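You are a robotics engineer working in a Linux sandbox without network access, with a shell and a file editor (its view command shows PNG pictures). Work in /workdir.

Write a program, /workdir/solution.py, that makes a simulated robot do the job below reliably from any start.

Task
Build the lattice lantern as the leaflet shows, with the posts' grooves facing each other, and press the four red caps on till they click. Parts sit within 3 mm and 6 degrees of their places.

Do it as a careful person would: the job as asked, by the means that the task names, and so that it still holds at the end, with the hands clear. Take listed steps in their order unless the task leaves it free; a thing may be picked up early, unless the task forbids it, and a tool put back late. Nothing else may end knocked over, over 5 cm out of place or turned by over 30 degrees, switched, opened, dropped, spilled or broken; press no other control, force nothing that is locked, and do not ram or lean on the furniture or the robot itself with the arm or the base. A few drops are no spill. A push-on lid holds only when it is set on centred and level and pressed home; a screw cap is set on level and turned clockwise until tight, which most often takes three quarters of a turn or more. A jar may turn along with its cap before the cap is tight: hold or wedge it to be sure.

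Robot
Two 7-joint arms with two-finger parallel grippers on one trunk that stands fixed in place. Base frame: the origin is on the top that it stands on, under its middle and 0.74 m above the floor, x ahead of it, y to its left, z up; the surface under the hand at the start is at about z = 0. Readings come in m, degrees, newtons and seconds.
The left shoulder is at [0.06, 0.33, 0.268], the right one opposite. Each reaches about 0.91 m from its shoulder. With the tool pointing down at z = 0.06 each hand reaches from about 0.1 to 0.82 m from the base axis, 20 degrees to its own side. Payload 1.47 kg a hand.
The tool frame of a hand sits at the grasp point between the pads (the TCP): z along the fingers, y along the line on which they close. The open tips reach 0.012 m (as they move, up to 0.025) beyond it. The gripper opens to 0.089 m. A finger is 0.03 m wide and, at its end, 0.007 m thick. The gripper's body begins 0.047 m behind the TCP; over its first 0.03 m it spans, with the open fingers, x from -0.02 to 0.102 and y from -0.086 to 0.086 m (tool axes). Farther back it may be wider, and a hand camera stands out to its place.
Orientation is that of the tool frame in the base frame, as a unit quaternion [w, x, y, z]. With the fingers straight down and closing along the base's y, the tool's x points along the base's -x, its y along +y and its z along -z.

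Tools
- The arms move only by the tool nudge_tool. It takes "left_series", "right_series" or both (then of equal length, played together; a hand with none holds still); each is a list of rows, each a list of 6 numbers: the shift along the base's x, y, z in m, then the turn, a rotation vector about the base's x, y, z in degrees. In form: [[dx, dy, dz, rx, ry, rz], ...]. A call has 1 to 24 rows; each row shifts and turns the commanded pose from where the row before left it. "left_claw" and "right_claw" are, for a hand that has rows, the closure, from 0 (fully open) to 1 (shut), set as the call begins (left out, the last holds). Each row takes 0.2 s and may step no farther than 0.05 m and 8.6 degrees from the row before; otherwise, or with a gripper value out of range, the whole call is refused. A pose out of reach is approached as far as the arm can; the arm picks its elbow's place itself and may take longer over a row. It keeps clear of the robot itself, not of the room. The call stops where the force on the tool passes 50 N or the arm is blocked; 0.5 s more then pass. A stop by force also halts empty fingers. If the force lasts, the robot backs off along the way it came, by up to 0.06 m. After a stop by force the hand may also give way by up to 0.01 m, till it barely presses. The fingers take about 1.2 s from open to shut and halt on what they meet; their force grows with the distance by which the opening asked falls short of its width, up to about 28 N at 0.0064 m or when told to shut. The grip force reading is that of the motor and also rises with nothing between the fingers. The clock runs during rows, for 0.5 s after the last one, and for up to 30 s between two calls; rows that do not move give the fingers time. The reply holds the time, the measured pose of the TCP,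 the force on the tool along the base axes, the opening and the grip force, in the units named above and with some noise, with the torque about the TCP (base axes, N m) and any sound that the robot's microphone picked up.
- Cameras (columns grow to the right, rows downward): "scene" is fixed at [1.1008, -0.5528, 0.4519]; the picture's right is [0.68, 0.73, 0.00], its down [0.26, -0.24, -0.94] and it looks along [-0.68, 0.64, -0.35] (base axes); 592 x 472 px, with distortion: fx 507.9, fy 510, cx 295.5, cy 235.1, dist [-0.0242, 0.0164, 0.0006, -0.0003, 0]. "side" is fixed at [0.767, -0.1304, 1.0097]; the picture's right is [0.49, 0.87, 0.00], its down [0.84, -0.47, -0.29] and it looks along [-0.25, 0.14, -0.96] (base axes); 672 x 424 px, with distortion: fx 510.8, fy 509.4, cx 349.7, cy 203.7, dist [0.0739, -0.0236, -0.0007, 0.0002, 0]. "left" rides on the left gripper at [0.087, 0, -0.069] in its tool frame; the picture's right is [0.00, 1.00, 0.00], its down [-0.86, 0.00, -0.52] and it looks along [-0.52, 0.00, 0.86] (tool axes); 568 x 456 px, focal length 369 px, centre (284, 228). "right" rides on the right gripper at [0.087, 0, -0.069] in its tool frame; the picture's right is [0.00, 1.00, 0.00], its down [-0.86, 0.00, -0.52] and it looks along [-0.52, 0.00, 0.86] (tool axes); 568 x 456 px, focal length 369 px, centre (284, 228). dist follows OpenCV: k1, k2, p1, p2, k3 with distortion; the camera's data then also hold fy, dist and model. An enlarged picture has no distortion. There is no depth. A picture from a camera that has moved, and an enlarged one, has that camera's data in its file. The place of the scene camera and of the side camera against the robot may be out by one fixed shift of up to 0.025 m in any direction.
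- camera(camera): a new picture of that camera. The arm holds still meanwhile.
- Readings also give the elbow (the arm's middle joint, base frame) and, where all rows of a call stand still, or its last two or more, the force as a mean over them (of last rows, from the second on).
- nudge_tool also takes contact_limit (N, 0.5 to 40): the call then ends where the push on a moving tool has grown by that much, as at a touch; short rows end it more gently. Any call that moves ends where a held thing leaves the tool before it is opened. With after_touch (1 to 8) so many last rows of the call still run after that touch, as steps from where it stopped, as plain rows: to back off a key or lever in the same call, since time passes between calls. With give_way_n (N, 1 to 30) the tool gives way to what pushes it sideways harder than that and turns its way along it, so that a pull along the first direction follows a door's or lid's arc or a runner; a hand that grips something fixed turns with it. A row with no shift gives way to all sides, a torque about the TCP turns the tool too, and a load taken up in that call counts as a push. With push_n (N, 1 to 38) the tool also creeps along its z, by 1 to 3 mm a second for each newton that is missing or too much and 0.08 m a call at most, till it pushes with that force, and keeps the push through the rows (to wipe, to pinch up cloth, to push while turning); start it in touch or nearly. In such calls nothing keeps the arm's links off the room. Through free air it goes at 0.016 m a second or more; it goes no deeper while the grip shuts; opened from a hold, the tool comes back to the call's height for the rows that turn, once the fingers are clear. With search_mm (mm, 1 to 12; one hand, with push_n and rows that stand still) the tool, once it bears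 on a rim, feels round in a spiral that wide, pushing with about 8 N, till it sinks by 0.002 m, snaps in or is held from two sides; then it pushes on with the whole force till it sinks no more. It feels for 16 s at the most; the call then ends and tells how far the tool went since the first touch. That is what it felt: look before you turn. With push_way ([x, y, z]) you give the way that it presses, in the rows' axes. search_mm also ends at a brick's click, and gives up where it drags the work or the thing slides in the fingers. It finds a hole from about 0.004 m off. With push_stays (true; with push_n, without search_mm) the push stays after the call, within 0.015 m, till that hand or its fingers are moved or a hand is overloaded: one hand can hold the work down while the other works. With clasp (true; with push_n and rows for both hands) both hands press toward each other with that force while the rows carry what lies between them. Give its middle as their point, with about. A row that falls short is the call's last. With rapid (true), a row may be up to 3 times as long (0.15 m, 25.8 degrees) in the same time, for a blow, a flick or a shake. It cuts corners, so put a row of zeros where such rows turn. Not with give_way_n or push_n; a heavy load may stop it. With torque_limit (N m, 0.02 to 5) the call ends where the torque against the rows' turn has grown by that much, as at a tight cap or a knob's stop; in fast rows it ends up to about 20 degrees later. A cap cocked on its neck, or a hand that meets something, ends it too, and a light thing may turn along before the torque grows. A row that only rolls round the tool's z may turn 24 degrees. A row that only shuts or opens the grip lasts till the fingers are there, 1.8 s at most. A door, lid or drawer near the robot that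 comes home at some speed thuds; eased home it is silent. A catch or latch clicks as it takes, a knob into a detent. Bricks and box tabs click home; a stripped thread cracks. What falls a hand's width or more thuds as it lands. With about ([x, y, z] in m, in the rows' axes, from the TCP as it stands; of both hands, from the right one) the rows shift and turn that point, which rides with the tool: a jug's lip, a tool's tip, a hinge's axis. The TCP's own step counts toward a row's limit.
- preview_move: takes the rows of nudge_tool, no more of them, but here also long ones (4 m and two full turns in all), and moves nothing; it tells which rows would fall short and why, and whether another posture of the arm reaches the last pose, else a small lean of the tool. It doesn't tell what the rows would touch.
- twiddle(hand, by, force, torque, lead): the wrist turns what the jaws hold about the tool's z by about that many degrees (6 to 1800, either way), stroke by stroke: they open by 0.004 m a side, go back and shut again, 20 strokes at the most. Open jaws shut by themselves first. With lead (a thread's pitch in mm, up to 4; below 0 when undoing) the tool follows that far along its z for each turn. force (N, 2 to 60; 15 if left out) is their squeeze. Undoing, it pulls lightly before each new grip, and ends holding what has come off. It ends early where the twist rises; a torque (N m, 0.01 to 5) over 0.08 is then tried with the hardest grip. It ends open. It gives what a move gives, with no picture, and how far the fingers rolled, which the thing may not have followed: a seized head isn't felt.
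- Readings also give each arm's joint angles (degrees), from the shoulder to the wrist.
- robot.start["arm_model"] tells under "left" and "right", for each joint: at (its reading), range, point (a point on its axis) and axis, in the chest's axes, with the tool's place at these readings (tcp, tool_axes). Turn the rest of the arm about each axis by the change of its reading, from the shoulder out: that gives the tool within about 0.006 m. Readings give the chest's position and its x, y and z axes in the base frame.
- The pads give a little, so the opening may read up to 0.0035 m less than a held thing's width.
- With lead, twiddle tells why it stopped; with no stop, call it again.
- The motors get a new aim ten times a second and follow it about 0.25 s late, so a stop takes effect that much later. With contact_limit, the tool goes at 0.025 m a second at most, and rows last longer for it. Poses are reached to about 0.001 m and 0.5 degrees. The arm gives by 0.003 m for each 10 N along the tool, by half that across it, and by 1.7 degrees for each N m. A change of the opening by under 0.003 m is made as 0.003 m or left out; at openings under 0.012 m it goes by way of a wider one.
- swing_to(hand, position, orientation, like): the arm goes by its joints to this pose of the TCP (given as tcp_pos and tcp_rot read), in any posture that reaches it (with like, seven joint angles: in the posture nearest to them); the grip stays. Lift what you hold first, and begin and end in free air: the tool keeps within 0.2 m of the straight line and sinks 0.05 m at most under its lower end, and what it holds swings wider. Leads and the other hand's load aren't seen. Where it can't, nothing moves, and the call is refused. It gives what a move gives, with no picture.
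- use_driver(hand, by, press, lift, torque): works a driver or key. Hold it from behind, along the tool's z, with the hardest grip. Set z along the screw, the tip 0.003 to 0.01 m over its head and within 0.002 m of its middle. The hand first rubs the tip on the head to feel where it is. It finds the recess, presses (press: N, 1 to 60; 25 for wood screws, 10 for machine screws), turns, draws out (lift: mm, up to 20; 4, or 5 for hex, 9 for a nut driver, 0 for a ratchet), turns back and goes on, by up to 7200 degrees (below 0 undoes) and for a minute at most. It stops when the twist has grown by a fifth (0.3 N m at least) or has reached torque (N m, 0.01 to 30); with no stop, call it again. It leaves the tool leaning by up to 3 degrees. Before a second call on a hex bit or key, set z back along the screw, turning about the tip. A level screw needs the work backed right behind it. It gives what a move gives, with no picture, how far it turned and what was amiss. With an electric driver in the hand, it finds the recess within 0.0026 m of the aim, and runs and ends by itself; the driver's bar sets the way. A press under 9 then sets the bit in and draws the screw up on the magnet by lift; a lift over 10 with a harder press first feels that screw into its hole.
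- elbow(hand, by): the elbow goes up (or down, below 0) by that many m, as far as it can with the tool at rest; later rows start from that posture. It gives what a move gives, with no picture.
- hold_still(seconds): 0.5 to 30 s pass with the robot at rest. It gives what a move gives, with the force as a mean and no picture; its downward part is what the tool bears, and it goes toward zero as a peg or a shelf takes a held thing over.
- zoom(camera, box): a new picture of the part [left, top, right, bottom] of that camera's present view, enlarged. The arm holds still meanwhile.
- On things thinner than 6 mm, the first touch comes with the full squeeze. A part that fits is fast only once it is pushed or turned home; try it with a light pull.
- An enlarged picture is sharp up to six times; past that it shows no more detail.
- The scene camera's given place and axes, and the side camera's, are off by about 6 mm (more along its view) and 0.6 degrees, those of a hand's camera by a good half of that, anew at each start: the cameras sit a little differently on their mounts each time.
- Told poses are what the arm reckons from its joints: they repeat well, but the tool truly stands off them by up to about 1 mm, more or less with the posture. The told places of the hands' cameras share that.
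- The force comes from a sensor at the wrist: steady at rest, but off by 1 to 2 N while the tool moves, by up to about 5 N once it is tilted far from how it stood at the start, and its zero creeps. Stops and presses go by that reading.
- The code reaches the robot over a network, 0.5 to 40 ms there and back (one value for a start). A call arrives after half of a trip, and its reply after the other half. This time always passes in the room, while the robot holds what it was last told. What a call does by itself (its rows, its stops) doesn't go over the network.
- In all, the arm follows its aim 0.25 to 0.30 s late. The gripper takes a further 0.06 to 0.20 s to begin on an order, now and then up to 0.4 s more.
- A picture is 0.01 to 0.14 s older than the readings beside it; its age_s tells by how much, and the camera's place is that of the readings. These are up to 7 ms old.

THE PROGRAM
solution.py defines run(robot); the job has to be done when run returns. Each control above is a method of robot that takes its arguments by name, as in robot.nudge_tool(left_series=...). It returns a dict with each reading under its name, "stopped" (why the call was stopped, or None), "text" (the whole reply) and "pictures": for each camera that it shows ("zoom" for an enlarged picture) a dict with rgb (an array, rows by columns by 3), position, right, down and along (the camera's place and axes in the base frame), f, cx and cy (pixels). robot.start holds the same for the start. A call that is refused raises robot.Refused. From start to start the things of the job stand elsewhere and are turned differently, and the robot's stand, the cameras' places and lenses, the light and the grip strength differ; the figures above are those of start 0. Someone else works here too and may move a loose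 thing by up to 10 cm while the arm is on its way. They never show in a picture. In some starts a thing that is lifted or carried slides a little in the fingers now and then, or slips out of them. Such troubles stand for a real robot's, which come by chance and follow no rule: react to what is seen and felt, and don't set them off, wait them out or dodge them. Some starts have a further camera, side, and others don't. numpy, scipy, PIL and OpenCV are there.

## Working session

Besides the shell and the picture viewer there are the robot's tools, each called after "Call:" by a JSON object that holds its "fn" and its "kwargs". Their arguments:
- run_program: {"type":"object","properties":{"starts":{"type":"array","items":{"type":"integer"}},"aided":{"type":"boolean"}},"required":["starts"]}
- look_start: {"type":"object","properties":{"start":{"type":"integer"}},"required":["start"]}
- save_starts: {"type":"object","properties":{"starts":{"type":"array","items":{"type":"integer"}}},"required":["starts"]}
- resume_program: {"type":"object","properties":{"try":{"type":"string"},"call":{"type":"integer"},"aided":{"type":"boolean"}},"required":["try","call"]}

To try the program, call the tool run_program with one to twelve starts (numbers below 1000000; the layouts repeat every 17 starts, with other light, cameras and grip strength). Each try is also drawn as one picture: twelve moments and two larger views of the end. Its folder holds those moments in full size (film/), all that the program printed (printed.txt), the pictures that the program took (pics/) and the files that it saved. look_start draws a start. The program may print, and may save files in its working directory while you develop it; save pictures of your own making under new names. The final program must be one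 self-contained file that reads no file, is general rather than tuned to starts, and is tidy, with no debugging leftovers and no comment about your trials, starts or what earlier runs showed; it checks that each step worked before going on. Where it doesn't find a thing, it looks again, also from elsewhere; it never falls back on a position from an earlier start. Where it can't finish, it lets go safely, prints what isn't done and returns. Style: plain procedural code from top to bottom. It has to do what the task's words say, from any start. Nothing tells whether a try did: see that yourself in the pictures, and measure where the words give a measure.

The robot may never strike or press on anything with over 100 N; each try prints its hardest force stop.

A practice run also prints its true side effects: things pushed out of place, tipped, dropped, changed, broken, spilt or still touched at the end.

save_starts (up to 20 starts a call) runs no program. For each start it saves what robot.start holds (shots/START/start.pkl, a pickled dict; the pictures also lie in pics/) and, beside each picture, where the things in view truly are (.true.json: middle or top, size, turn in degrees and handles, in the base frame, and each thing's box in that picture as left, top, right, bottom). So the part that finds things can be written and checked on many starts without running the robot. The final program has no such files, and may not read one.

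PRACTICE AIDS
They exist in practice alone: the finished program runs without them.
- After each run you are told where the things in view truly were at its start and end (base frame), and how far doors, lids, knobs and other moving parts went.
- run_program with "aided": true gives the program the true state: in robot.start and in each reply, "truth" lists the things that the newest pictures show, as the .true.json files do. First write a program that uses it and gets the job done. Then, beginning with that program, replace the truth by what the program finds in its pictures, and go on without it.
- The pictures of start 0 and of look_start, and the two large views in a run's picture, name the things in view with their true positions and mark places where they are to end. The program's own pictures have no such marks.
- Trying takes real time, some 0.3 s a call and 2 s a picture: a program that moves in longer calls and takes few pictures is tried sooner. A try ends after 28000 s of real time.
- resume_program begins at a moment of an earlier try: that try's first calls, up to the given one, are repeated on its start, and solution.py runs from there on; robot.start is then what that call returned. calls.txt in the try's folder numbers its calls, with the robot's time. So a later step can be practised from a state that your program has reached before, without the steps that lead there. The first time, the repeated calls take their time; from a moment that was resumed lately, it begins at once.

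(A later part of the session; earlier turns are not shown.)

Call:
{"fn": "run_program", "kwargs": {"starts": [136,137,139,140,142,143,145,146,147,148,149,150]}}

```text
start 136: the program ran to its end; ended at 2158 s after 1272 calls; force stops 0; side effects: lantern cap2 is still touched; picture: runs/034_start136/film.png
truly, at the start (base frame, m): oak lantern base middle [0.425, 0.02, 0.029], turned 90.0 degrees; red candle cup middle [0.608, -0.182, 0.024], turned 73.0 degrees; battery candle middle [0.624, 0.195, 0.037], turned 99.0 degrees; grooved walnut post middle [0.546, -0.305, 0.096], turned 90.0 degrees; lattice panel middle [0.492, 0.325, 0.064], turned 90.0 degrees; maple rail middle [0.271, 0.29, 0.017], turned -146.0 degrees; grooved walnut post middle [0.492, -0.305, 0.096], turned 90.0 degrees; lattice panel middle [0.444, 0.325, 0.064], turned 90.0 degrees; maple rail middle [0.411, 0.187, 0.022], turned 81.0 degrees; grooved walnut post middle [0.438, -0.305, 0.096], turned 90.0 degrees; lattice panel middle [0.396, 0.325, 0.064], turned 90.0 degrees; maple rail middle [0.555, -0.106, 0.022], turned 178.0 degrees; grooved walnut post middle [0.384, -0.305, 0.096], turned 90.0 degrees; lattice panel middle [0.348, 0.325, 0.064], turned 90.0 degrees; maple rail middle [0.538, 0.191, 0.022], turned 92.0 degrees; oak top frame middle [0.41, -0.163, 0.017], turned 90.0 degrees
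truly, at the end (base frame, m): oak lantern base middle [0.426, 0.02, 0.029], turned 90.0 degrees; red candle cup middle [0.426, 0.02, 0.05], turned -16.0 degrees; battery candle middle [0.425, 0.021, 0.076], turned 10.0 degrees; grooved walnut post middle [0.372, -0.034, 0.098], turned 0.0 degrees; lattice panel middle [0.427, -0.034, 0.086], turned 180.0 degrees; maple rail middle [0.48, 0.02, 0.145], turned 90.0 degrees; grooved walnut post middle [0.48, -0.034, 0.098], turned 90.0 degrees; lattice panel middle [0.373, 0.021, 0.086], turned 90.0 degrees; maple rail middle [0.426, 0.075, 0.145], turned 0.0 degrees; grooved walnut post middle [0.48, 0.075, 0.098], turned 180.0 degrees; lattice panel middle [0.426, 0.075, 0.086], turned -180.0 degrees; maple rail middle [0.373, 0.021, 0.145], turned -90.0 degrees; grooved walnut post middle [0.372, 0.074, 0.098], turned -89.0 degrees; lattice panel middle [0.48, 0.021, 0.086], turned -90.0 degrees; maple rail middle [0.426, -0.034, 0.145], turned 180.0 degrees; oak top frame middle [0.426, 0.02, 0.161], turned 1.0 degrees
Trying again: the arm was stopped on its way.
Trying again: the post has left the fingers.
Trying again: the post has left the fingers.
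Trying again: the post lies otherwise than it seemed.
Trying again: the post does not sit right.
Trying again: the rail has moved.
Trying again: the rail lies otherwise than it seemed.
Trying again: the frame has slid in the fingers.
Trying again: the cap has slid in the fingers.
Trying again: there is no free spot.
Trying again: there is no free spot.
Trying again: there is no free spot.
Trying again: there is no free spot.
Trying again: there is no free spot.
Trying again: there is no free spot.
Trying again: there is no free spot.
Trying again: there is no free spot.
Trying again: there is no free spot.
Trying again: there is no free spot.
Trying again: there is no free spot.
Trying again: there is no free spot.
Trying again: there is no free spot.
Trying again: there is no free spot.
Trying again: there is no free spot.
Trying again: there is no free spot.
Trying again: there is no free spot.
Trying again: there is no free spot.
Trying again: there is no free spot.
Trying again: there is no free spot.
Trying again: there is no free spot.
Trying again: there is no free spot.
Trying again: there is no free spot.
Trying again: there is no free spot.
Trying again: there is no free spot.
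Trying again: there is no free spot.
Trying again: there is no free spot.
Trying again: there is no free spot.
Trying again: there is no free spot.
Trying again: there is no free spot.
Trying again: there is no free spot.
Trying again: there is no free spot.
Trying again: there is no free spot.
Trying again: there is no free spot.
Trying again: there is no free spot.
Trying again: there is no free spot.
Trying again: there is no free spot.
Trying again: there is no free spot.
Trying again: there is no free spot.
Trying again: there is no free spot.
Trying again: there is no free spot.
Trying again: there is no free spot.
Trying again: there is no free spot.
Trying again: there is no free spot.
Trying again: there is no free spot.
Trying again: there is no free spot.
Not done: cap, roof.

start 137: the program ran to its end; ended at 1554 s after 1204 calls; force stops 0; side effects: none; picture: runs/034_start137/film.png
truly, at the start (base frame, m): oak lantern base middle [0.425, 0.02, 0.029], turned 90.0 degrees; red candle cup middle [0.623, -0.314, 0.024], turned -145.0 degrees; battery candle middle [0.579, 0.143, 0.037], turned -99.0 degrees; grooved walnut post middle [0.546, -0.305, 0.096], turned 90.0 degrees; lattice panel middle [0.492, 0.325, 0.064], turned 90.0 degrees; maple rail middle [0.32, 0.162, 0.022], turned -137.0 degrees; grooved walnut post middle [0.492, -0.305, 0.096], turned 90.0 degrees; lattice panel middle [0.444, 0.325, 0.064], turned 90.0 degrees; maple rail middle [0.404, 0.21, 0.022], turned -105.0 degrees; grooved walnut post middle [0.438, -0.305, 0.096], turned 90.0 degrees; lattice panel middle [0.396, 0.325, 0.064], turned 90.0 degrees; maple rail middle [0.444, 0.185, 0.022], turned 90.0 degrees; grooved walnut post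 middle [0.384, -0.305, 0.096], turned 90.0 degrees; lattice panel middle [0.348, 0.325, 0.064], turned 90.0 degrees; maple rail middle [0.492, 0.185, 0.022], turned 90.0 degrees; oak top frame middle [0.41, -0.163, 0.017], turned 90.0 degrees
truly, at the end (base frame, m): oak lantern base middle [0.428, 0.019, 0.029], turned 89.0 degrees; red candle cup middle [0.428, 0.019, 0.05], turned -146.0 degrees; battery candle middle [0.428, 0.019, 0.076], turned -76.0 degrees; grooved walnut post middle [0.481, -0.036, 0.098], turned 89.0 degrees; lattice panel middle [0.481, 0.017, 0.086], turned -91.0 degrees; maple rail middle [0.481, 0.017, 0.145], turned -91.0 degrees; grooved walnut post middle [0.483, 0.072, 0.098], turned 178.0 degrees; lattice panel middle [0.427, -0.035, 0.086], turned -1.0 degrees; maple rail middle [0.429, 0.073, 0.145], turned 179.0 degrees; grooved walnut post middle [0.373, -0.034, 0.098], turned -1.0 degrees; lattice panel middle [0.374, 0.02, 0.086], turned 89.0 degrees; maple rail middle [0.374, 0.019, 0.145], turned -91.0 degrees; grooved walnut post middle [0.375, 0.074, 0.098], turned -91.0 degrees; lattice panel middle [0.429, 0.073, 0.086], turned -1.0 degrees; maple rail middle [0.427, -0.035, 0.145], turned -1.0 degrees; oak top frame middle [0.41, -0.163, 0.017], turned 90.0 degrees
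Trying again: the post lies otherwise than it seemed.
Trying again: the rail lies otherwise than it seemed.
Trying again: the frame lies otherwise than it seemed.
Trying again: the frame lies otherwise than it seemed.
Trying again: no frame can be gripped where it lies.
Trying again: the frame lies otherwise than it seemed.
Trying again: the frame lies otherwise than it seemed.
Trying again: no frame can be gripped where it lies.
Trying again: the frame lies otherwise than it seemed.
Trying again: the frame lies otherwise than it seemed.
Trying again: no frame can be gripped where it lies.
Trying again: the frame lies otherwise than it seemed.
Trying again: the frame lies otherwise than it seemed.
Trying again: no frame can be gripped where it lies.
Trying again: the frame lies otherwise than it seemed.
Trying again: the frame lies otherwise than it seemed.
Trying again: no frame can be gripped where it lies.
Trying again: the frame lies otherwise than it seemed.
Trying again: the frame lies otherwise than it seemed.
Trying again: no frame can be gripped where it lies.
Trying again: the frame lies otherwise than it seemed.
Trying again: the frame lies otherwise than it seemed.
Trying again: no frame can be gripped where it lies.
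Not done: frame, cap, roof.

start 139: the program ran to its end; ended at 1937 s after 1359 calls; force stops 0; side effects: none; picture: runs/034_start139/film.png
truly, at the start (base frame, m): oak lantern base middle [0.425, 0.02, 0.029], turned 90.0 degrees; red candle cup middle [0.626, -0.08, 0.024], turned 0.0 degrees; battery candle middle [0.625, -0.252, 0.037], turned 106.0 degrees; grooved walnut post middle [0.546, -0.305, 0.096], turned 90.0 degrees; lattice panel middle [0.492, 0.325, 0.064], turned 90.0 degrees; maple rail middle [0.307, 0.068, 0.022], turned -73.0 degrees; grooved walnut post middle [0.492, -0.305, 0.096], turned 90.0 degrees; lattice panel middle [0.444, 0.325, 0.064], turned 90.0 degrees; maple rail middle [0.264, 0.318, 0.01], turned 132.0 degrees; grooved walnut post middle [0.438, -0.305, 0.096], turned 90.0 degrees; lattice panel middle [0.396, 0.325, 0.064], turned 90.0 degrees; maple rail middle [0.457, 0.419, 0.022], turned -4.0 degrees; grooved walnut post middle [0.384, -0.305, 0.096], turned 90.0 degrees; lattice panel middle [0.348, 0.325, 0.064], turned 90.0 degrees; maple rail middle [0.464, 0.2, 0.022], turned -173.0 degrees; oak top frame middle [0.41, -0.163, 0.017], turned 90.0 degrees
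truly, at the end (base frame, m): oak lantern base middle [0.426, 0.02, 0.029], turned 90.0 degrees; red candle cup middle [0.425, 0.02, 0.05], turned 1.0 degrees; battery candle middle [0.425, 0.02, 0.076], turned 166.0 degrees; grooved walnut post middle [0.48, -0.034, 0.098], turned 90.0 degrees; lattice panel middle [0.372, 0.019, 0.086], turned 90.0 degrees; maple rail middle [0.372, 0.02, 0.145], turned 90.0 degrees; grooved walnut post middle [0.372, 0.074, 0.098], turned -90.0 degrees; lattice panel middle [0.48, 0.019, 0.086], turned 90.0 degrees; maple rail middle [0.426, 0.074, 0.145], turned -180.0 degrees; grooved walnut post middle [0.372, -0.034, 0.098], turned 0.0 degrees; lattice panel middle [0.426, -0.034, 0.086], turned 180.0 degrees; maple rail middle [0.48, 0.019, 0.145], turned 90.0 degrees; grooved walnut post middle [0.48, 0.074, 0.098], turned 180.0 degrees; lattice panel middle [0.426, 0.074, 0.086], turned 0.0 degrees; maple rail middle [0.426, -0.034, 0.145], turned 0.0 degrees; oak top frame middle [0.426, 0.02, 0.161], turned 180.0 degrees
Trying again: the panel has slid in the fingers.
Trying again: the panel has slid in the fingers.
Trying again: the rail has left the fingers.
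Trying again: the cap lies otherwise than it seemed.
Trying again: the cap has slid in the fingers.
The lantern is built.

start 140: the program ran to its end; ended at 2180 s after 1557 calls; force stops 0; side effects: none; picture: runs/034_start140/film.png
truly, at the start (base frame, m): oak lantern base middle [0.422, 0.015, 0.029], turned 90.0 degrees; red candle cup middle [0.598, -0.202, 0.024], turned -113.0 degrees; battery candle middle [0.61, -0.28, 0.037], turned 30.0 degrees; grooved walnut post middle [0.543, -0.31, 0.096], turned 90.0 degrees; lattice panel middle [0.49, 0.32, 0.064], turned 90.0 degrees; maple rail middle [0.337, 0.213, 0.022], turned 53.0 degrees; grooved walnut post middle [0.489, -0.31, 0.096], turned 90.0 degrees; lattice panel middle [0.442, 0.32, 0.064], turned 90.0 degrees; maple rail middle [0.394, 0.18, 0.022], turned 90.0 degrees; grooved walnut post middle [0.435, -0.31, 0.096], turned 90.0 degrees; lattice panel middle [0.394, 0.32, 0.064], turned 90.0 degrees; maple rail middle [0.442, 0.18, 0.022], turned 90.0 degrees; grooved walnut post middle [0.381, -0.31, 0.096], turned 90.0 degrees; lattice panel middle [0.346, 0.32, 0.064], turned 90.0 degrees; maple rail middle [0.641, 0.219, 0.007], turned -89.0 degrees; oak top frame middle [0.407, -0.168, 0.017], turned 90.0 degrees
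truly, at the end (base frame, m): oak lantern base middle [0.424, 0.016, 0.029], turned 90.0 degrees; red candle cup middle [0.424, 0.016, 0.05], turned -53.0 degrees; battery candle middle [0.424, 0.016, 0.076], turned -178.0 degrees; grooved walnut post middle [0.369, 0.07, 0.098], turned -90.0 degrees; lattice panel middle [0.478, 0.016, 0.086], turned 90.0 degrees; maple rail middle [0.369, 0.016, 0.145], turned 90.0 degrees; grooved walnut post middle [0.37, -0.038, 0.098], turned 0.0 degrees; lattice panel middle [0.369, 0.016, 0.086], turned 90.0 degrees; maple rail middle [0.424, -0.038, 0.145], turned -180.0 degrees; grooved walnut post middle [0.478, -0.037, 0.098], turned 90.0 degrees; lattice panel middle [0.424, -0.038, 0.086], turned -180.0 degrees; maple rail middle [0.477, 0.016, 0.145], turned -90.0 degrees; grooved walnut post middle [0.478, 0.071, 0.098], turned -180.0 degrees; lattice panel middle [0.424, 0.071, 0.086], turned -180.0 degrees; maple rail middle [0.424, 0.071, 0.145], turned -180.0 degrees; oak top frame middle [0.425, 0.016, 0.161], turned 90.0 degrees
Trying again: the fingers did not close on the rail as they should.
Trying again: the rail is not where it was.
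Trying again: the rail did not go in.
Trying again: the rail did not go in.
Trying again: the rail did not go in.
The lantern is built.

start 142: the program ran to its end; ended at 1916 s after 1351 calls; force stops 0; side effects: none; picture: runs/034_start142/film.png
truly, at the start (base frame, m): oak lantern base middle [0.425, 0.02, 0.029], turned 90.0 degrees; red candle cup middle [0.544, -0.125, 0.024], turned -23.0 degrees; battery candle middle [0.628, -0.115, 0.037], turned -88.0 degrees; grooved walnut post middle [0.546, -0.305, 0.096], turned 90.0 degrees; lattice panel middle [0.492, 0.325, 0.064], turned 90.0 degrees; maple rail middle [0.348, 0.185, 0.022], turned 90.0 degrees; grooved walnut post middle [0.492, -0.305, 0.096], turned 90.0 degrees; lattice panel middle [0.444, 0.325, 0.064], turned 90.0 degrees; maple rail middle [0.259, 0.322, 0.016], turned 165.0 degrees; grooved walnut post middle [0.438, -0.305, 0.096], turned 90.0 degrees; lattice panel middle [0.396, 0.325, 0.064], turned 90.0 degrees; maple rail middle [0.444, 0.185, 0.022], turned 90.0 degrees; grooved walnut post middle [0.384, -0.305, 0.096], turned 90.0 degrees; lattice panel middle [0.348, 0.325, 0.064], turned 90.0 degrees; maple rail middle [0.492, 0.185, 0.022], turned 90.0 degrees; oak top frame middle [0.41, -0.163, 0.017], turned 90.0 degrees
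truly, at the end (base frame, m): oak lantern base middle [0.426, 0.02, 0.029], turned 90.0 degrees; red candle cup middle [0.426, 0.019, 0.05], turned -78.0 degrees; battery candle middle [0.426, 0.019, 0.076], turned 63.0 degrees; grooved walnut post middle [0.48, -0.034, 0.098], turned 90.0 degrees; lattice panel middle [0.372, 0.019, 0.086], turned -90.0 degrees; maple rail middle [0.481, 0.019, 0.145], turned -90.0 degrees; grooved walnut post middle [0.372, 0.074, 0.098], turned -90.0 degrees; lattice panel middle [0.427, 0.074, 0.086], turned 0.0 degrees; maple rail middle [0.372, 0.02, 0.145], turned -90.0 degrees; grooved walnut post middle [0.372, -0.034, 0.098], turned 0.0 degrees; lattice panel middle [0.427, -0.035, 0.086], turned 0.0 degrees; maple rail middle [0.427, -0.035, 0.145], turned -180.0 degrees; grooved walnut post middle [0.48, 0.074, 0.098], turned 180.0 degrees; lattice panel middle [0.481, 0.019, 0.086], turned -90.0 degrees; maple rail middle [0.427, 0.074, 0.145], turned 180.0 degrees; oak top frame middle [0.427, 0.02, 0.161], turned 180.0 degrees
Trying again: the post has slid in the fingers.
Trying again: the arm was stopped on its way.
Trying again: the rail has left the fingers.
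Trying again: the fingers met something beside the frame.
Trying again: the frame lies otherwise than it seemed.
Trying again: the cap has slid in the fingers.
The lantern is built.

start 143: the program ran to its end; ended at 2184 s after 1417 calls; force stops 0; side effects: none; picture: runs/034_start143/film.png
truly, at the start (base frame, m): oak lantern base middle [0.425, -0.08, 0.029], turned 90.0 degrees; red candle cup middle [0.586, -0.262, 0.024], turned 163.0 degrees; battery candle middle [0.555, -0.164, 0.037], turned 150.0 degrees; grooved walnut post middle [0.546, -0.405, 0.096], turned 90.0 degrees; lattice panel middle [0.492, 0.225, 0.064], turned 90.0 degrees; maple rail middle [0.273, 0.049, 0.007], turned -83.0 degrees; grooved walnut post middle [0.492, -0.405, 0.096], turned 90.0 degrees; lattice panel middle [0.444, 0.225, 0.064], turned 90.0 degrees; maple rail middle [0.374, 0.101, 0.022], turned -173.0 degrees; grooved walnut post middle [0.438, -0.405, 0.096], turned 90.0 degrees; lattice panel middle [0.396, 0.225, 0.064], turned 90.0 degrees; maple rail middle [0.608, 0.06, 0.022], turned 107.0 degrees; grooved walnut post middle [0.384, -0.405, 0.096], turned 90.0 degrees; lattice panel middle [0.348, 0.225, 0.064], turned 90.0 degrees; maple rail middle [0.492, 0.085, 0.022], turned 90.0 degrees; oak top frame middle [0.41, -0.263, 0.017], turned 90.0 degrees
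truly, at the end (base frame, m): oak lantern base middle [0.426, -0.079, 0.029], turned 90.0 degrees; red candle cup middle [0.426, -0.08, 0.05], turned 105.0 degrees; battery candle middle [0.426, -0.08, 0.076], turned 31.0 degrees; grooved walnut post middle [0.372, -0.134, 0.098], turned 0.0 degrees; lattice panel middle [0.372, -0.08, 0.086], turned -90.0 degrees; maple rail middle [0.427, -0.133, 0.145], turned -180.0 degrees; grooved walnut post middle [0.372, -0.026, 0.098], turned -90.0 degrees; lattice panel middle [0.427, -0.133, 0.086], turned 0.0 degrees; maple rail middle [0.426, -0.025, 0.145], turned -180.0 degrees; grooved walnut post middle [0.48, -0.133, 0.098], turned 90.0 degrees; lattice panel middle [0.427, -0.025, 0.086], turned -180.0 degrees; maple rail middle [0.48, -0.08, 0.145], turned 90.0 degrees; grooved walnut post middle [0.48, -0.025, 0.098], turned -180.0 degrees; lattice panel middle [0.48, -0.08, 0.086], turned -90.0 degrees; maple rail middle [0.372, -0.08, 0.145], turned -90.0 degrees; oak top frame middle [0.426, -0.08, 0.161], turned -180.0 degrees
Trying again: the rail is not felt where it was seen.
Trying again: the rail is not felt where it was seen.
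The lantern is built.

start 145: the program ran to its end; ended at 2609 s after 1605 calls; force stops 0; side effects: none; picture: runs/034_start145/film.png
truly, at the start (base frame, m): oak lantern base middle [0.425, 0.02, 0.029], turned 90.0 degrees; red candle cup middle [0.618, -0.226, 0.024], turned -5.0 degrees; battery candle middle [0.61, 0.065, 0.037], turned -114.0 degrees; grooved walnut post middle [0.546, -0.305, 0.096], turned 90.0 degrees; lattice panel middle [0.492, 0.325, 0.064], turned 90.0 degrees; maple rail middle [0.288, 0.006, 0.01], turned 96.0 degrees; grooved walnut post middle [0.492, -0.305, 0.096], turned 90.0 degrees; lattice panel middle [0.444, 0.325, 0.064], turned 90.0 degrees; maple rail middle [0.396, 0.185, 0.022], turned 90.0 degrees; grooved walnut post middle [0.438, -0.305, 0.096], turned 90.0 degrees; lattice panel middle [0.396, 0.325, 0.064], turned 90.0 degrees; maple rail middle [0.444, 0.185, 0.022], turned 90.0 degrees; grooved walnut post middle [0.384, -0.305, 0.096], turned 90.0 degrees; lattice panel middle [0.348, 0.325, 0.064], turned 90.0 degrees; maple rail middle [0.492, 0.185, 0.022], turned 90.0 degrees; oak top frame middle [0.413, -0.15, 0.017], turned -88.0 degrees
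truly, at the end (base frame, m): oak lantern base middle [0.426, 0.02, 0.029], turned 90.0 degrees; red candle cup middle [0.426, 0.02, 0.05], turned -126.0 degrees; battery candle middle [0.427, 0.019, 0.076], turned -23.0 degrees; grooved walnut post middle [0.372, 0.074, 0.098], turned -90.0 degrees; lattice panel middle [0.372, 0.019, 0.086], turned -90.0 degrees; maple rail middle [0.48, 0.019, 0.145], turned 90.0 degrees; grooved walnut post middle [0.372, -0.034, 0.098], turned 0.0 degrees; lattice panel middle [0.427, 0.074, 0.086], turned 0.0 degrees; maple rail middle [0.427, 0.074, 0.145], turned 0.0 degrees; grooved walnut post middle [0.48, 0.074, 0.098], turned 180.0 degrees; lattice panel middle [0.426, -0.034, 0.086], turned 0.0 degrees; maple rail middle [0.372, 0.019, 0.145], turned -90.0 degrees; grooved walnut post middle [0.48, -0.034, 0.098], turned 90.0 degrees; lattice panel middle [0.48, 0.02, 0.086], turned 90.0 degrees; maple rail middle [0.426, -0.034, 0.145], turned 0.0 degrees; oak top frame middle [0.426, 0.019, 0.161], turned 0.0 degrees
Trying again: the post lies otherwise than it seemed.
Trying again: the arm was stopped on its way.
Trying again: the post has left the fingers.
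Trying again: the post lies otherwise than it seemed.
Trying again: the post lies otherwise than it seemed.
Trying again: the post does not sit right.
Trying again: the panel has slid in the fingers.
Trying again: no rail can be gripped where it lies.
Trying again: the rail lies otherwise than it seemed.
Trying again: the arm has no room to reach the cap.
The lantern is built.

start 146: the program ran to its end; ended at 987 s after 670 calls; force stops 0; side effects: none; picture: runs/034_start146/film.png
truly, at the start (base frame, m): oak lantern base middle [0.425, 0.02, 0.029], turned 90.0 degrees; red candle cup middle [0.639, -0.349, 0.02], turned 26.0 degrees; battery candle middle [0.551, -0.089, 0.037], turned 88.0 degrees; grooved walnut post middle [0.546, -0.305, 0.096], turned 90.0 degrees; lattice panel middle [0.492, 0.325, 0.064], turned 90.0 degrees; maple rail middle [0.311, 0.208, 0.022], turned -62.0 degrees; grooved walnut post middle [0.492, -0.305, 0.096], turned 90.0 degrees; lattice panel middle [0.444, 0.325, 0.064], turned 90.0 degrees; maple rail middle [0.402, 0.153, 0.022], turned 18.0 degrees; grooved walnut post middle [0.438, -0.305, 0.096], turned 90.0 degrees; lattice panel middle [0.396, 0.325, 0.064], turned 90.0 degrees; maple rail middle [0.574, 0.199, 0.022], turned -134.0 degrees; grooved walnut post middle [0.384, -0.305, 0.096], turned 90.0 degrees; lattice panel middle [0.348, 0.325, 0.064], turned 90.0 degrees; maple rail middle [0.492, 0.185, 0.022], turned 90.0 degrees; oak top frame middle [0.41, -0.163, 0.017], turned 90.0 degrees
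truly, at the end (base frame, m): oak lantern base middle [0.425, 0.02, 0.029], turned 90.0 degrees; red candle cup middle [0.425, 0.019, 0.05], turned 119.0 degrees; battery candle middle [0.38, 0.221, 0.037], turned -34.0 degrees; grooved walnut post middle [0.546, -0.305, 0.096], turned 90.0 degrees; lattice panel middle [0.492, 0.325, 0.064], turned 90.0 degrees; maple rail middle [0.311, 0.208, 0.022], turned -62.0 degrees; grooved walnut post middle [0.492, -0.305, 0.096], turned 90.0 degrees; lattice panel middle [0.444, 0.325, 0.064], turned 90.0 degrees; maple rail middle [0.402, 0.153, 0.022], turned 18.0 degrees; grooved walnut post middle [0.438, -0.305, 0.096], turned 90.0 degrees; lattice panel middle [0.396, 0.325, 0.064], turned 90.0 degrees; maple rail middle [0.574, 0.199, 0.022], turned -134.0 degrees; grooved walnut post middle [0.384, -0.305, 0.096], turned 90.0 degrees; lattice panel middle [0.348, 0.325, 0.064], turned 90.0 degrees; maple rail middle [0.492, 0.185, 0.022], turned 90.0 degrees; oak top frame middle [0.41, -0.163, 0.017], turned 90.0 degrees
Trying again: the cup has slid in the fingers.
Trying again: the arm was stopped on its way.
Trying again: the cup has left the fingers.
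Trying again: the cup lies otherwise than it seemed.
Trying again: the cup lies otherwise than it seemed.
Trying again: the cup lies otherwise than it seemed.
Trying again: the candle met something above its seat.
Trying again: the candle met something above its seat.
Trying again: the candle met something above its seat.
Trying again: the candle met something above its seat.
Trying again: the candle met something above its seat.
Trying again: the candle met something above its seat.
Trying again: the candle met something above its seat.
Trying again: the candle met something above its seat.
Trying again: the candle met something above its seat.
Trying again: the candle met something above its seat.
Trying again: the candle met something above its seat.
Trying again: the candle met something above its seat.
Trying again: the candle met something above its seat.
Trying again: the candle met something above its seat.
Trying again: the candle met something above its seat.
Trying again: the candle met something above its seat.
Trying again: the candle met something above its seat.
Trying again: the candle met something above its seat.
Trying again: the candle met something above its seat.
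Trying again: the candle met something above its seat.
Not done: candle, post, panel, rail, frame, cap, roof.

start 147: the program ran to its end; ended at 2002 s after 1400 calls; force stops 0; side effects: none; picture: runs/034_start147/film.png
truly, at the start (base frame, m): oak lantern base middle [0.425, 0.02, 0.029], turned 90.0 degrees; red candle cup middle [0.608, 0.03, 0.024], turned 23.0 degrees; battery candle middle [0.618, -0.353, 0.037], turned 69.0 degrees; grooved walnut post middle [0.546, -0.305, 0.096], turned 90.0 degrees; lattice panel middle [0.492, 0.325, 0.064], turned 90.0 degrees; maple rail middle [0.322, 0.151, 0.022], turned -26.0 degrees; grooved walnut post middle [0.492, -0.305, 0.096], turned 90.0 degrees; lattice panel middle [0.444, 0.325, 0.064], turned 90.0 degrees; maple rail middle [0.29, 0.332, 0.01], turned -93.0 degrees; grooved walnut post middle [0.438, -0.305, 0.096], turned 90.0 degrees; lattice panel middle [0.396, 0.325, 0.064], turned 90.0 degrees; maple rail middle [0.504, 0.166, 0.022], turned -174.0 degrees; grooved walnut post middle [0.384, -0.305, 0.096], turned 90.0 degrees; lattice panel middle [0.348, 0.325, 0.064], turned 90.0 degrees; maple rail middle [0.582, 0.129, 0.022], turned 178.0 degrees; oak top frame middle [0.41, -0.163, 0.017], turned 90.0 degrees
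truly, at the end (base frame, m): oak lantern base middle [0.426, 0.02, 0.029], turned 90.0 degrees; red candle cup middle [0.425, 0.02, 0.05], turned 23.0 degrees; battery candle middle [0.426, 0.02, 0.076], turned 158.0 degrees; grooved walnut post middle [0.372, -0.034, 0.098], turned 0.0 degrees; lattice panel middle [0.48, 0.02, 0.086], turned -90.0 degrees; maple rail middle [0.426, 0.074, 0.145], turned 0.0 degrees; grooved walnut post middle [0.48, -0.034, 0.098], turned 90.0 degrees; lattice panel middle [0.371, 0.02, 0.086], turned -90.0 degrees; maple rail middle [0.426, -0.034, 0.145], turned 0.0 degrees; grooved walnut post middle [0.48, 0.074, 0.098], turned 180.0 degrees; lattice panel middle [0.426, -0.034, 0.086], turned -180.0 degrees; maple rail middle [0.479, 0.02, 0.145], turned -90.0 degrees; grooved walnut post middle [0.372, 0.074, 0.098], turned -90.0 degrees; lattice panel middle [0.426, 0.074, 0.086], turned -180.0 degrees; maple rail middle [0.371, 0.02, 0.145], turned -90.0 degrees; oak top frame middle [0.426, 0.02, 0.161], turned -90.0 degrees
Trying again: the post lies otherwise than it seemed.
Trying again: the rail has moved.
Trying again: the rail is not where it was.
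The lantern is built.

start 148: the program ran to its end; ended at 1913 s after 1320 calls; force stops 0; side effects: none; picture: runs/034_start148/film.png
truly, at the start (base frame, m): oak lantern base middle [0.475, 0.17, 0.029], turned 90.0 degrees; red candle cup middle [0.615, -0.04, 0.024], turned 90.0 degrees; battery candle middle [0.604, 0.086, 0.037], turned -56.0 degrees; grooved walnut post middle [0.596, -0.155, 0.096], turned 90.0 degrees; lattice panel middle [0.542, 0.475, 0.064], turned 90.0 degrees; maple rail middle [0.398, 0.335, 0.022], turned 90.0 degrees; grooved walnut post middle [0.542, -0.155, 0.096], turned 90.0 degrees; lattice panel middle [0.494, 0.475, 0.064], turned 90.0 degrees; maple rail middle [0.33, 0.143, 0.007], turned -92.0 degrees; grooved walnut post middle [0.488, -0.155, 0.096], turned 90.0 degrees; lattice panel middle [0.446, 0.475, 0.064], turned 90.0 degrees; maple rail middle [0.472, 0.346, 0.022], turned 120.0 degrees; grooved walnut post middle [0.434, -0.155, 0.096], turned 90.0 degrees; lattice panel middle [0.398, 0.475, 0.064], turned 90.0 degrees; maple rail middle [0.57, 0.321, 0.022], turned -171.0 degrees; oak top frame middle [0.46, -0.013, 0.017], turned 90.0 degrees
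truly, at the end (base frame, m): oak lantern base middle [0.476, 0.172, 0.029], turned 90.0 degrees; red candle cup middle [0.477, 0.173, 0.05], turned -120.0 degrees; battery candle middle [0.476, 0.173, 0.076], turned -26.0 degrees; grooved walnut post middle [0.423, 0.118, 0.098], turned 0.0 degrees; lattice panel middle [0.531, 0.172, 0.086], turned 91.0 degrees; maple rail middle [0.477, 0.118, 0.145], turned 0.0 degrees; grooved walnut post middle [0.531, 0.119, 0.098], turned 90.0 degrees; lattice panel middle [0.423, 0.172, 0.086], turned -90.0 degrees; maple rail middle [0.477, 0.226, 0.145], turned 0.0 degrees; grooved walnut post middle [0.53, 0.226, 0.098], turned -180.0 degrees; lattice panel middle [0.477, 0.118, 0.086], turned -180.0 degrees; maple rail middle [0.423, 0.171, 0.145], turned 90.0 degrees; grooved walnut post middle [0.422, 0.226, 0.098], turned -89.0 degrees; lattice panel middle [0.477, 0.226, 0.086], turned 0.0 degrees; maple rail middle [0.53, 0.172, 0.145], turned -90.0 degrees; oak top frame middle [0.476, 0.172, 0.161], turned -180.0 degrees
Trying again: the cap has slid in the fingers.
The lantern is built.

start 149: the program ran to its end; ended at 1694 s after 1291 calls; force stops 0; side effects: none; picture: runs/034_start149/film.png
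truly, at the start (base frame, m): oak lantern base middle [0.456, 0.067, 0.029], turned 45.0 degrees; red candle cup middle [0.443, -0.214, 0.024], turned 142.0 degrees; battery candle middle [0.509, -0.134, 0.037], turned -78.0 degrees; grooved walnut post middle [0.312, -0.248, 0.096], turned 45.0 degrees; lattice panel middle [0.719, 0.235, 0.064], turned 45.0 degrees; maple rail middle [0.549, 0.404, 0.01], turned 88.0 degrees; grooved walnut post middle [0.274, -0.21, 0.096], turned 45.0 degrees; lattice panel middle [0.685, 0.269, 0.064], turned 45.0 degrees; maple rail middle [0.552, 0.204, 0.022], turned 45.0 degrees; grooved walnut post middle [0.235, -0.172, 0.096], turned 45.0 degrees; lattice panel middle [0.651, 0.303, 0.064], turned 45.0 degrees; maple rail middle [0.586, 0.17, 0.022], turned 45.0 degrees; grooved walnut post middle [0.197, -0.134, 0.096], turned 45.0 degrees; lattice panel middle [0.617, 0.337, 0.064], turned 45.0 degrees; maple rail middle [0.615, 0.11, 0.022], turned 84.0 degrees; oak top frame middle [0.316, -0.052, 0.017], turned 45.0 degrees
truly, at the end (base frame, m): oak lantern base middle [0.457, 0.067, 0.029], turned 45.0 degrees; red candle cup middle [0.456, 0.067, 0.05], turned 24.0 degrees; battery candle middle [0.456, 0.067, 0.076], turned -168.0 degrees; grooved walnut post middle [0.457, 0.143, 0.098], turned -135.0 degrees; lattice panel middle [0.419, 0.028, 0.086], turned 135.0 degrees; maple rail middle [0.418, 0.028, 0.145], turned -45.0 degrees; grooved walnut post middle [0.38, 0.067, 0.098], turned -45.0 degrees; lattice panel middle [0.495, 0.028, 0.086], turned -135.0 degrees; maple rail middle [0.496, 0.105, 0.145], turned -45.0 degrees; grooved walnut post middle [0.457, -0.01, 0.098], turned 45.0 degrees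; lattice panel middle [0.419, 0.105, 0.086], turned 45.0 degrees; maple rail middle [0.495, 0.028, 0.145], turned -135.0 degrees; grooved walnut post middle [0.533, 0.067, 0.098], turned 135.0 degrees; lattice panel middle [0.495, 0.104, 0.086], turned -45.0 degrees; maple rail middle [0.419, 0.105, 0.145], turned -135.0 degrees; oak top frame middle [0.456, 0.066, 0.161], turned 45.0 degrees
Trying again: the rail has moved.
Trying again: the rail is not where it was.
Trying again: the cap lies otherwise than it seemed.
The lantern is built.

start 150: the program ran to its end; ended at 1830 s after 1334 calls; force stops 0; side effects: none; picture: runs/034_start150/film.png
truly, at the start (base frame, m): oak lantern base middle [0.425, 0.02, 0.029], turned 90.0 degrees; red candle cup middle [0.609, -0.181, 0.024], turned -172.0 degrees; battery candle middle [0.611, 0.094, 0.037], turned 6.0 degrees; grooved walnut post middle [0.546, -0.305, 0.096], turned 90.0 degrees; lattice panel middle [0.492, 0.325, 0.064], turned 90.0 degrees; maple rail middle [0.396, 0.211, 0.022], turned 113.0 degrees; grooved walnut post middle [0.492, -0.305, 0.096], turned 90.0 degrees; lattice panel middle [0.444, 0.325, 0.064], turned 90.0 degrees; maple rail middle [0.268, 0.292, 0.017], turned -144.0 degrees; grooved walnut post middle [0.438, -0.305, 0.096], turned 90.0 degrees; lattice panel middle [0.396, 0.325, 0.064], turned 90.0 degrees; maple rail middle [0.444, 0.185, 0.022], turned 90.0 degrees; grooved walnut post middle [0.384, -0.305, 0.096], turned 90.0 degrees; lattice panel middle [0.348, 0.325, 0.064], turned 90.0 degrees; maple rail middle [0.549, 0.173, 0.022], turned 95.0 degrees; oak top frame middle [0.41, -0.163, 0.017], turned 90.0 degrees
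truly, at the end (base frame, m): oak lantern base middle [0.426, 0.021, 0.029], turned 90.0 degrees; red candle cup middle [0.425, 0.021, 0.05], turned 69.0 degrees; battery candle middle [0.425, 0.022, 0.076], turned 134.0 degrees; grooved walnut post middle [0.372, -0.033, 0.098], turned -1.0 degrees; lattice panel middle [0.426, -0.034, 0.086], turned 180.0 degrees; maple rail middle [0.427, 0.075, 0.145], turned 180.0 degrees; grooved walnut post middle [0.48, -0.034, 0.098], turned 90.0 degrees; lattice panel middle [0.372, 0.02, 0.086], turned 90.0 degrees; maple rail middle [0.372, 0.021, 0.145], turned -90.0 degrees; grooved walnut post middle [0.48, 0.074, 0.098], turned 180.0 degrees; lattice panel middle [0.427, 0.075, 0.086], turned 0.0 degrees; maple rail middle [0.48, 0.02, 0.145], turned 90.0 degrees; grooved walnut post middle [0.372, 0.075, 0.098], turned -90.0 degrees; lattice panel middle [0.48, 0.02, 0.086], turned -90.0 degrees; maple rail middle [0.426, -0.034, 0.145], turned 0.0 degrees; oak top frame middle [0.426, 0.02, 0.161], turned 180.0 degrees
Trying again: the candle has moved.
Trying again: the candle is not where it was.
Trying again: the panel has slid in the fingers.
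Trying again: the rail lies otherwise than it seemed.
The lantern is built.
```

```bash
cd /workdir && cp -r src /tmp/src_034 && cp solution.py /tmp/solution_034.py; ls runs/034_start137 runs/034_start137/pics | tail -30; tail -30 runs/034_start137/calls.txt | cut -c1-200; cat /tmp/pic.py; cat /tmp/c.py
```

```text
943_right.json
943_right.png
946_right.json
946_right.png
949_right.json
949_right.png
956_zoom.json
956_zoom.png
959_zoom.json
959_zoom.png
966_zoom.json
966_zoom.png
969_zoom.json
969_zoom.png
976_zoom.json
976_zoom.png
979_zoom.json
979_zoom.png
983_left.json
983_left.png
986_left.json
986_left.png
989_left.json
989_left.png
992_left.json
992_left.png
995_left.json
995_left.png
999_right.json
999_right.png
1175 1519.3 s swing_to
1176 1520.8 s swing_to
1177 1521.8 s nudge_tool
1178 1522.5 s nudge_tool
1179 1522.5 s zoom
1180 1523.7 s nudge_tool
1181 1524.5 s nudge_tool
1182 1524.5 s zoom
1183 1527.2 s swing_to
1184 1528.5 s swing_to
1185 1530.8 s swing_to
1186 1533.0 s swing_to
1187 1533.9 s nudge_tool
1188 1534.7 s nudge_tool
1189 1534.7 s zoom
1190 1535.9 s nudge_tool
1191 1536.6 s nudge_tool
1192 1536.6 s zoom
1193 1540.0 s swing_to
1194 1542.3 s swing_to
1195 1543.6 s swing_to
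1196 1545.7 s swing_to
1197 1546.7 s nudge_tool
1198 1548.2 s nudge_tool
1199 1548.2 s zoom
1200 1549.4 s nudge_tool
1201 1550.1 s nudge_tool
1202 1550.2 s zoom
1203 1553.0 s swing_to
1204 1554.3 s swing_to
# pic.py run call[:fit-index] ... : pictures with the best fit made at each call
exec(open('/workdir/logv.py').read())
L=open_log(sys.argv[1]); ims=[]
pics=[c[0] for c in L['calls'] if c[1] in('camera','zoom')]
for a in sys.argv[2:]:
    if a[0]=='p':
        n=max(k for k in pics if k<=int(a[1:])); im=cv2.imread(picfile(n)); cv2.putText(im,str(n),(5,25),0,.8,(255,255,255),2); ims.append(im); continue
    n=int(a.rstrip('abc')); F=fits_at(n); f=max(F,key=lambda f:f['result'][1]); S=show(f)
    for i,im in enumerate(S):
        if a[-1] in 'abc' and 'abc'[i:i+1]!=a[-1]: continue
        cv2.putText(im,'%d %.2f'%(n,f['result'][1]),(5,25),0,.8,(255,255,255),2); ims.append(im)
ims=[cv2.resize(i,(480,385),interpolation=cv2.INTER_AREA) for i in ims]; c=3 if len(ims)>4 else 2
ims+=[0*ims[0]]*(-len(ims)%c)
cv2.imwrite('/workdir/v/a.png',np.vstack([np.hstack(ims[i:i+c]) for i in range(0,len(ims),c)]))
exec(open('/workdir/logv.py').read())
L=open_log(sys.argv[1])
for a in sys.argv[2:]:
    x,y=a.split('-'); calls(int(x),int(y)); print()
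```

View /workdir/runs/034_start137/film.png

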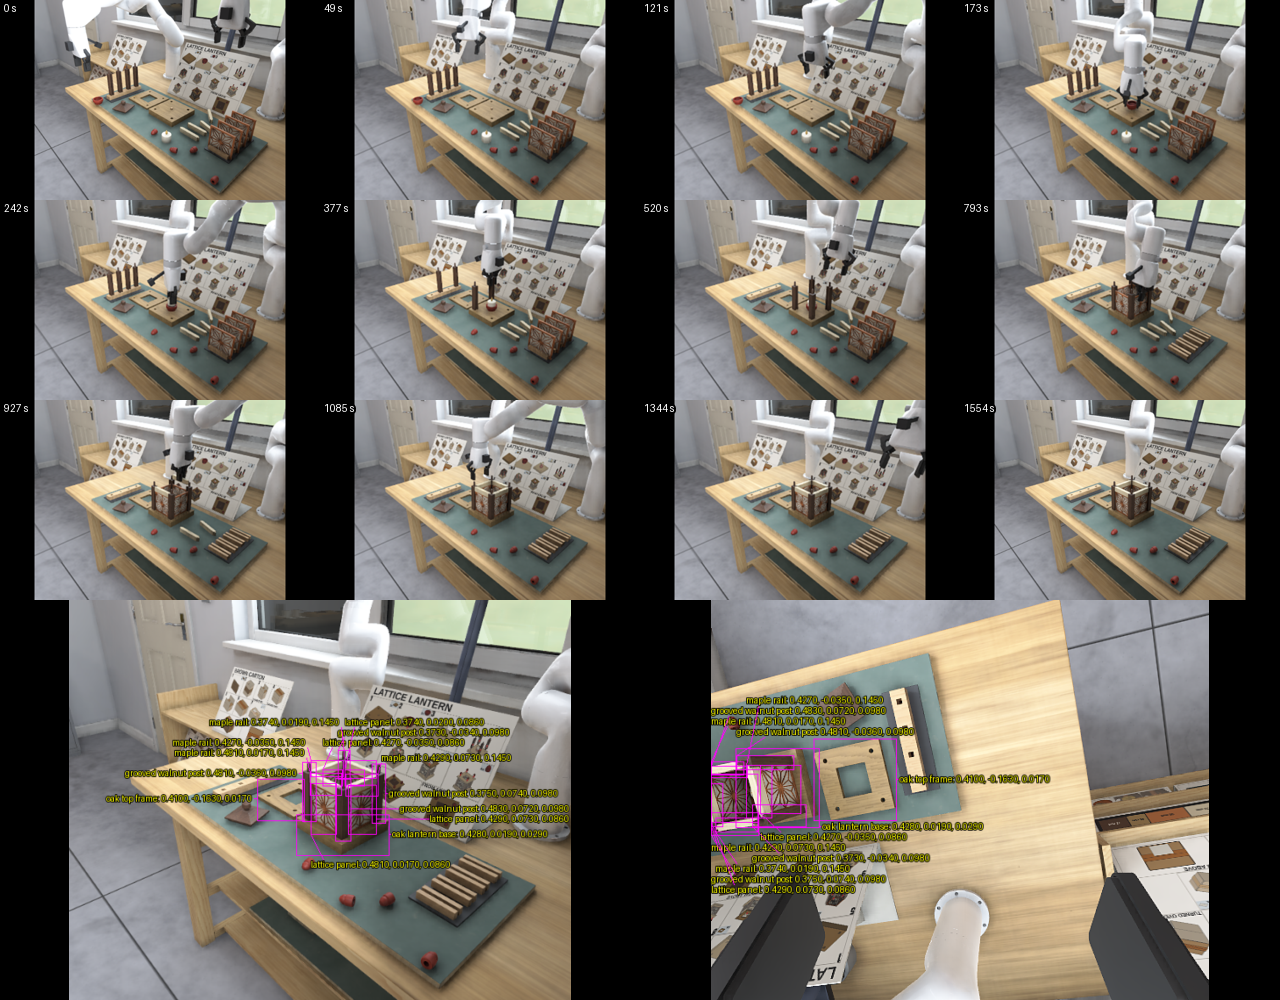

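```bash
cd /workdir && cat > /tmp/pp.py <<'E'
# pp.py run n n n ... : plain pictures of a clean run
import sys,glob,cv2,numpy as np
fs={int(f.split('/')[-1].split('_')[0]):f for f in glob.glob('/workdir/runs/%s/pics/*.png'%sys.argv[1])}
ims=[]
for a in sys.argv[2:]:
    ks=[k for k in sorted(fs) if int(a.split('-')[0])<=k<=int(a.split('-')[-1])] if '-' in a else [max(k for k in fs if k<=int(a))]
    for n in ks:
        im=cv2.resize(cv2.imread(fs[n]),(400,321),interpolation=cv2.INTER_AREA); cv2.putText(im,str(n),(5,25),0,.8,(255,255,255),2); ims.append(im)
c=4; ims+=[0*ims[0]]*(-len(ims)%c)
cv2.imwrite('/workdir/v/a.png',np.vstack([np.hstack(ims[i:i+c]) for i in range(0,len(ims),c)]))
E
ls runs/034_start146/pics/*.png | sed 's/.*\///; s/.png//' | sort -n | tr '\n' ' ' | cut -c1-1500; python /tmp/pp.py 034_start146 150-262
```

```text
000_left 000_right 000_scene 000_side 011_left 014_left 018_left 021_left 026_right 030_right 033_right 037_right 041_right 044_right 048_right 051_right 056_right 060_right 065_left 068_left 072_left 075_left 080_left 084_left 085_zoom 093_zoom 097_zoom 101_zoom 105_zoom 110_zoom 122_zoom 125_zoom 128_zoom 132_zoom 133_zoom 141_left 144_left 148_left 151_left 156_right 160_right 163_right 166_right 172_zoom 175_zoom 181_zoom 184_zoom 190_zoom 193_zoom 198_zoom 201_zoom 206_zoom 216_zoom 219_zoom 222_zoom 225_zoom 226_zoom 241_zoom 244_zoom 245_zoom 252_zoom 255_zoom 260_zoom 271_zoom 274_zoom 277_zoom 280_zoom 281_zoom 289_zoom 292_zoom 295_zoom 298_zoom 299_zoom 307_zoom 310_zoom 313_zoom 316_zoom 317_zoom 324_zoom 327_zoom 331_zoom 334_zoom 335_zoom 342_zoom 345_zoom 348_zoom 351_zoom 352_zoom 360_zoom 361_zoom 370_zoom 373_zoom 378_zoom 388_zoom 391_zoom 394_zoom 397_zoom 398_zoom 405_zoom 409_zoom 412_zoom 415_zoom 416_zoom 423_zoom 426_zoom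 429_zoom 432_zoom 433_zoom 441_zoom 444_zoom 447_zoom 450_zoom 451_zoom 458_zoom 461_zoom 464_zoom 467_zoom 468_zoom 478_zoom 479_zoom 491_zoom 494_zoom 499_zoom 510_zoom 513_zoom 516_zoom 519_zoom 520_zoom 527_zoom 530_zoom 533_zoom 536_zoom 537_zoom 545_zoom 548_zoom 551_zoom 554_zoom 555_zoom 562_zoom 565_zoom 568_zoom 571_zoom 572_zoom 580_zoom 583_zoom 586_zoom 589_zoom 590_zoom 597_zoom 598_zoom 609_zoom 612_zoom 617_zoom 626_zoom 630_zoom 633_zoom 636_zoom 637_zoom 644_zoom 647_zoom 650_zoom 653_zoom 654_zoom 661_zoom 664_zoom
```

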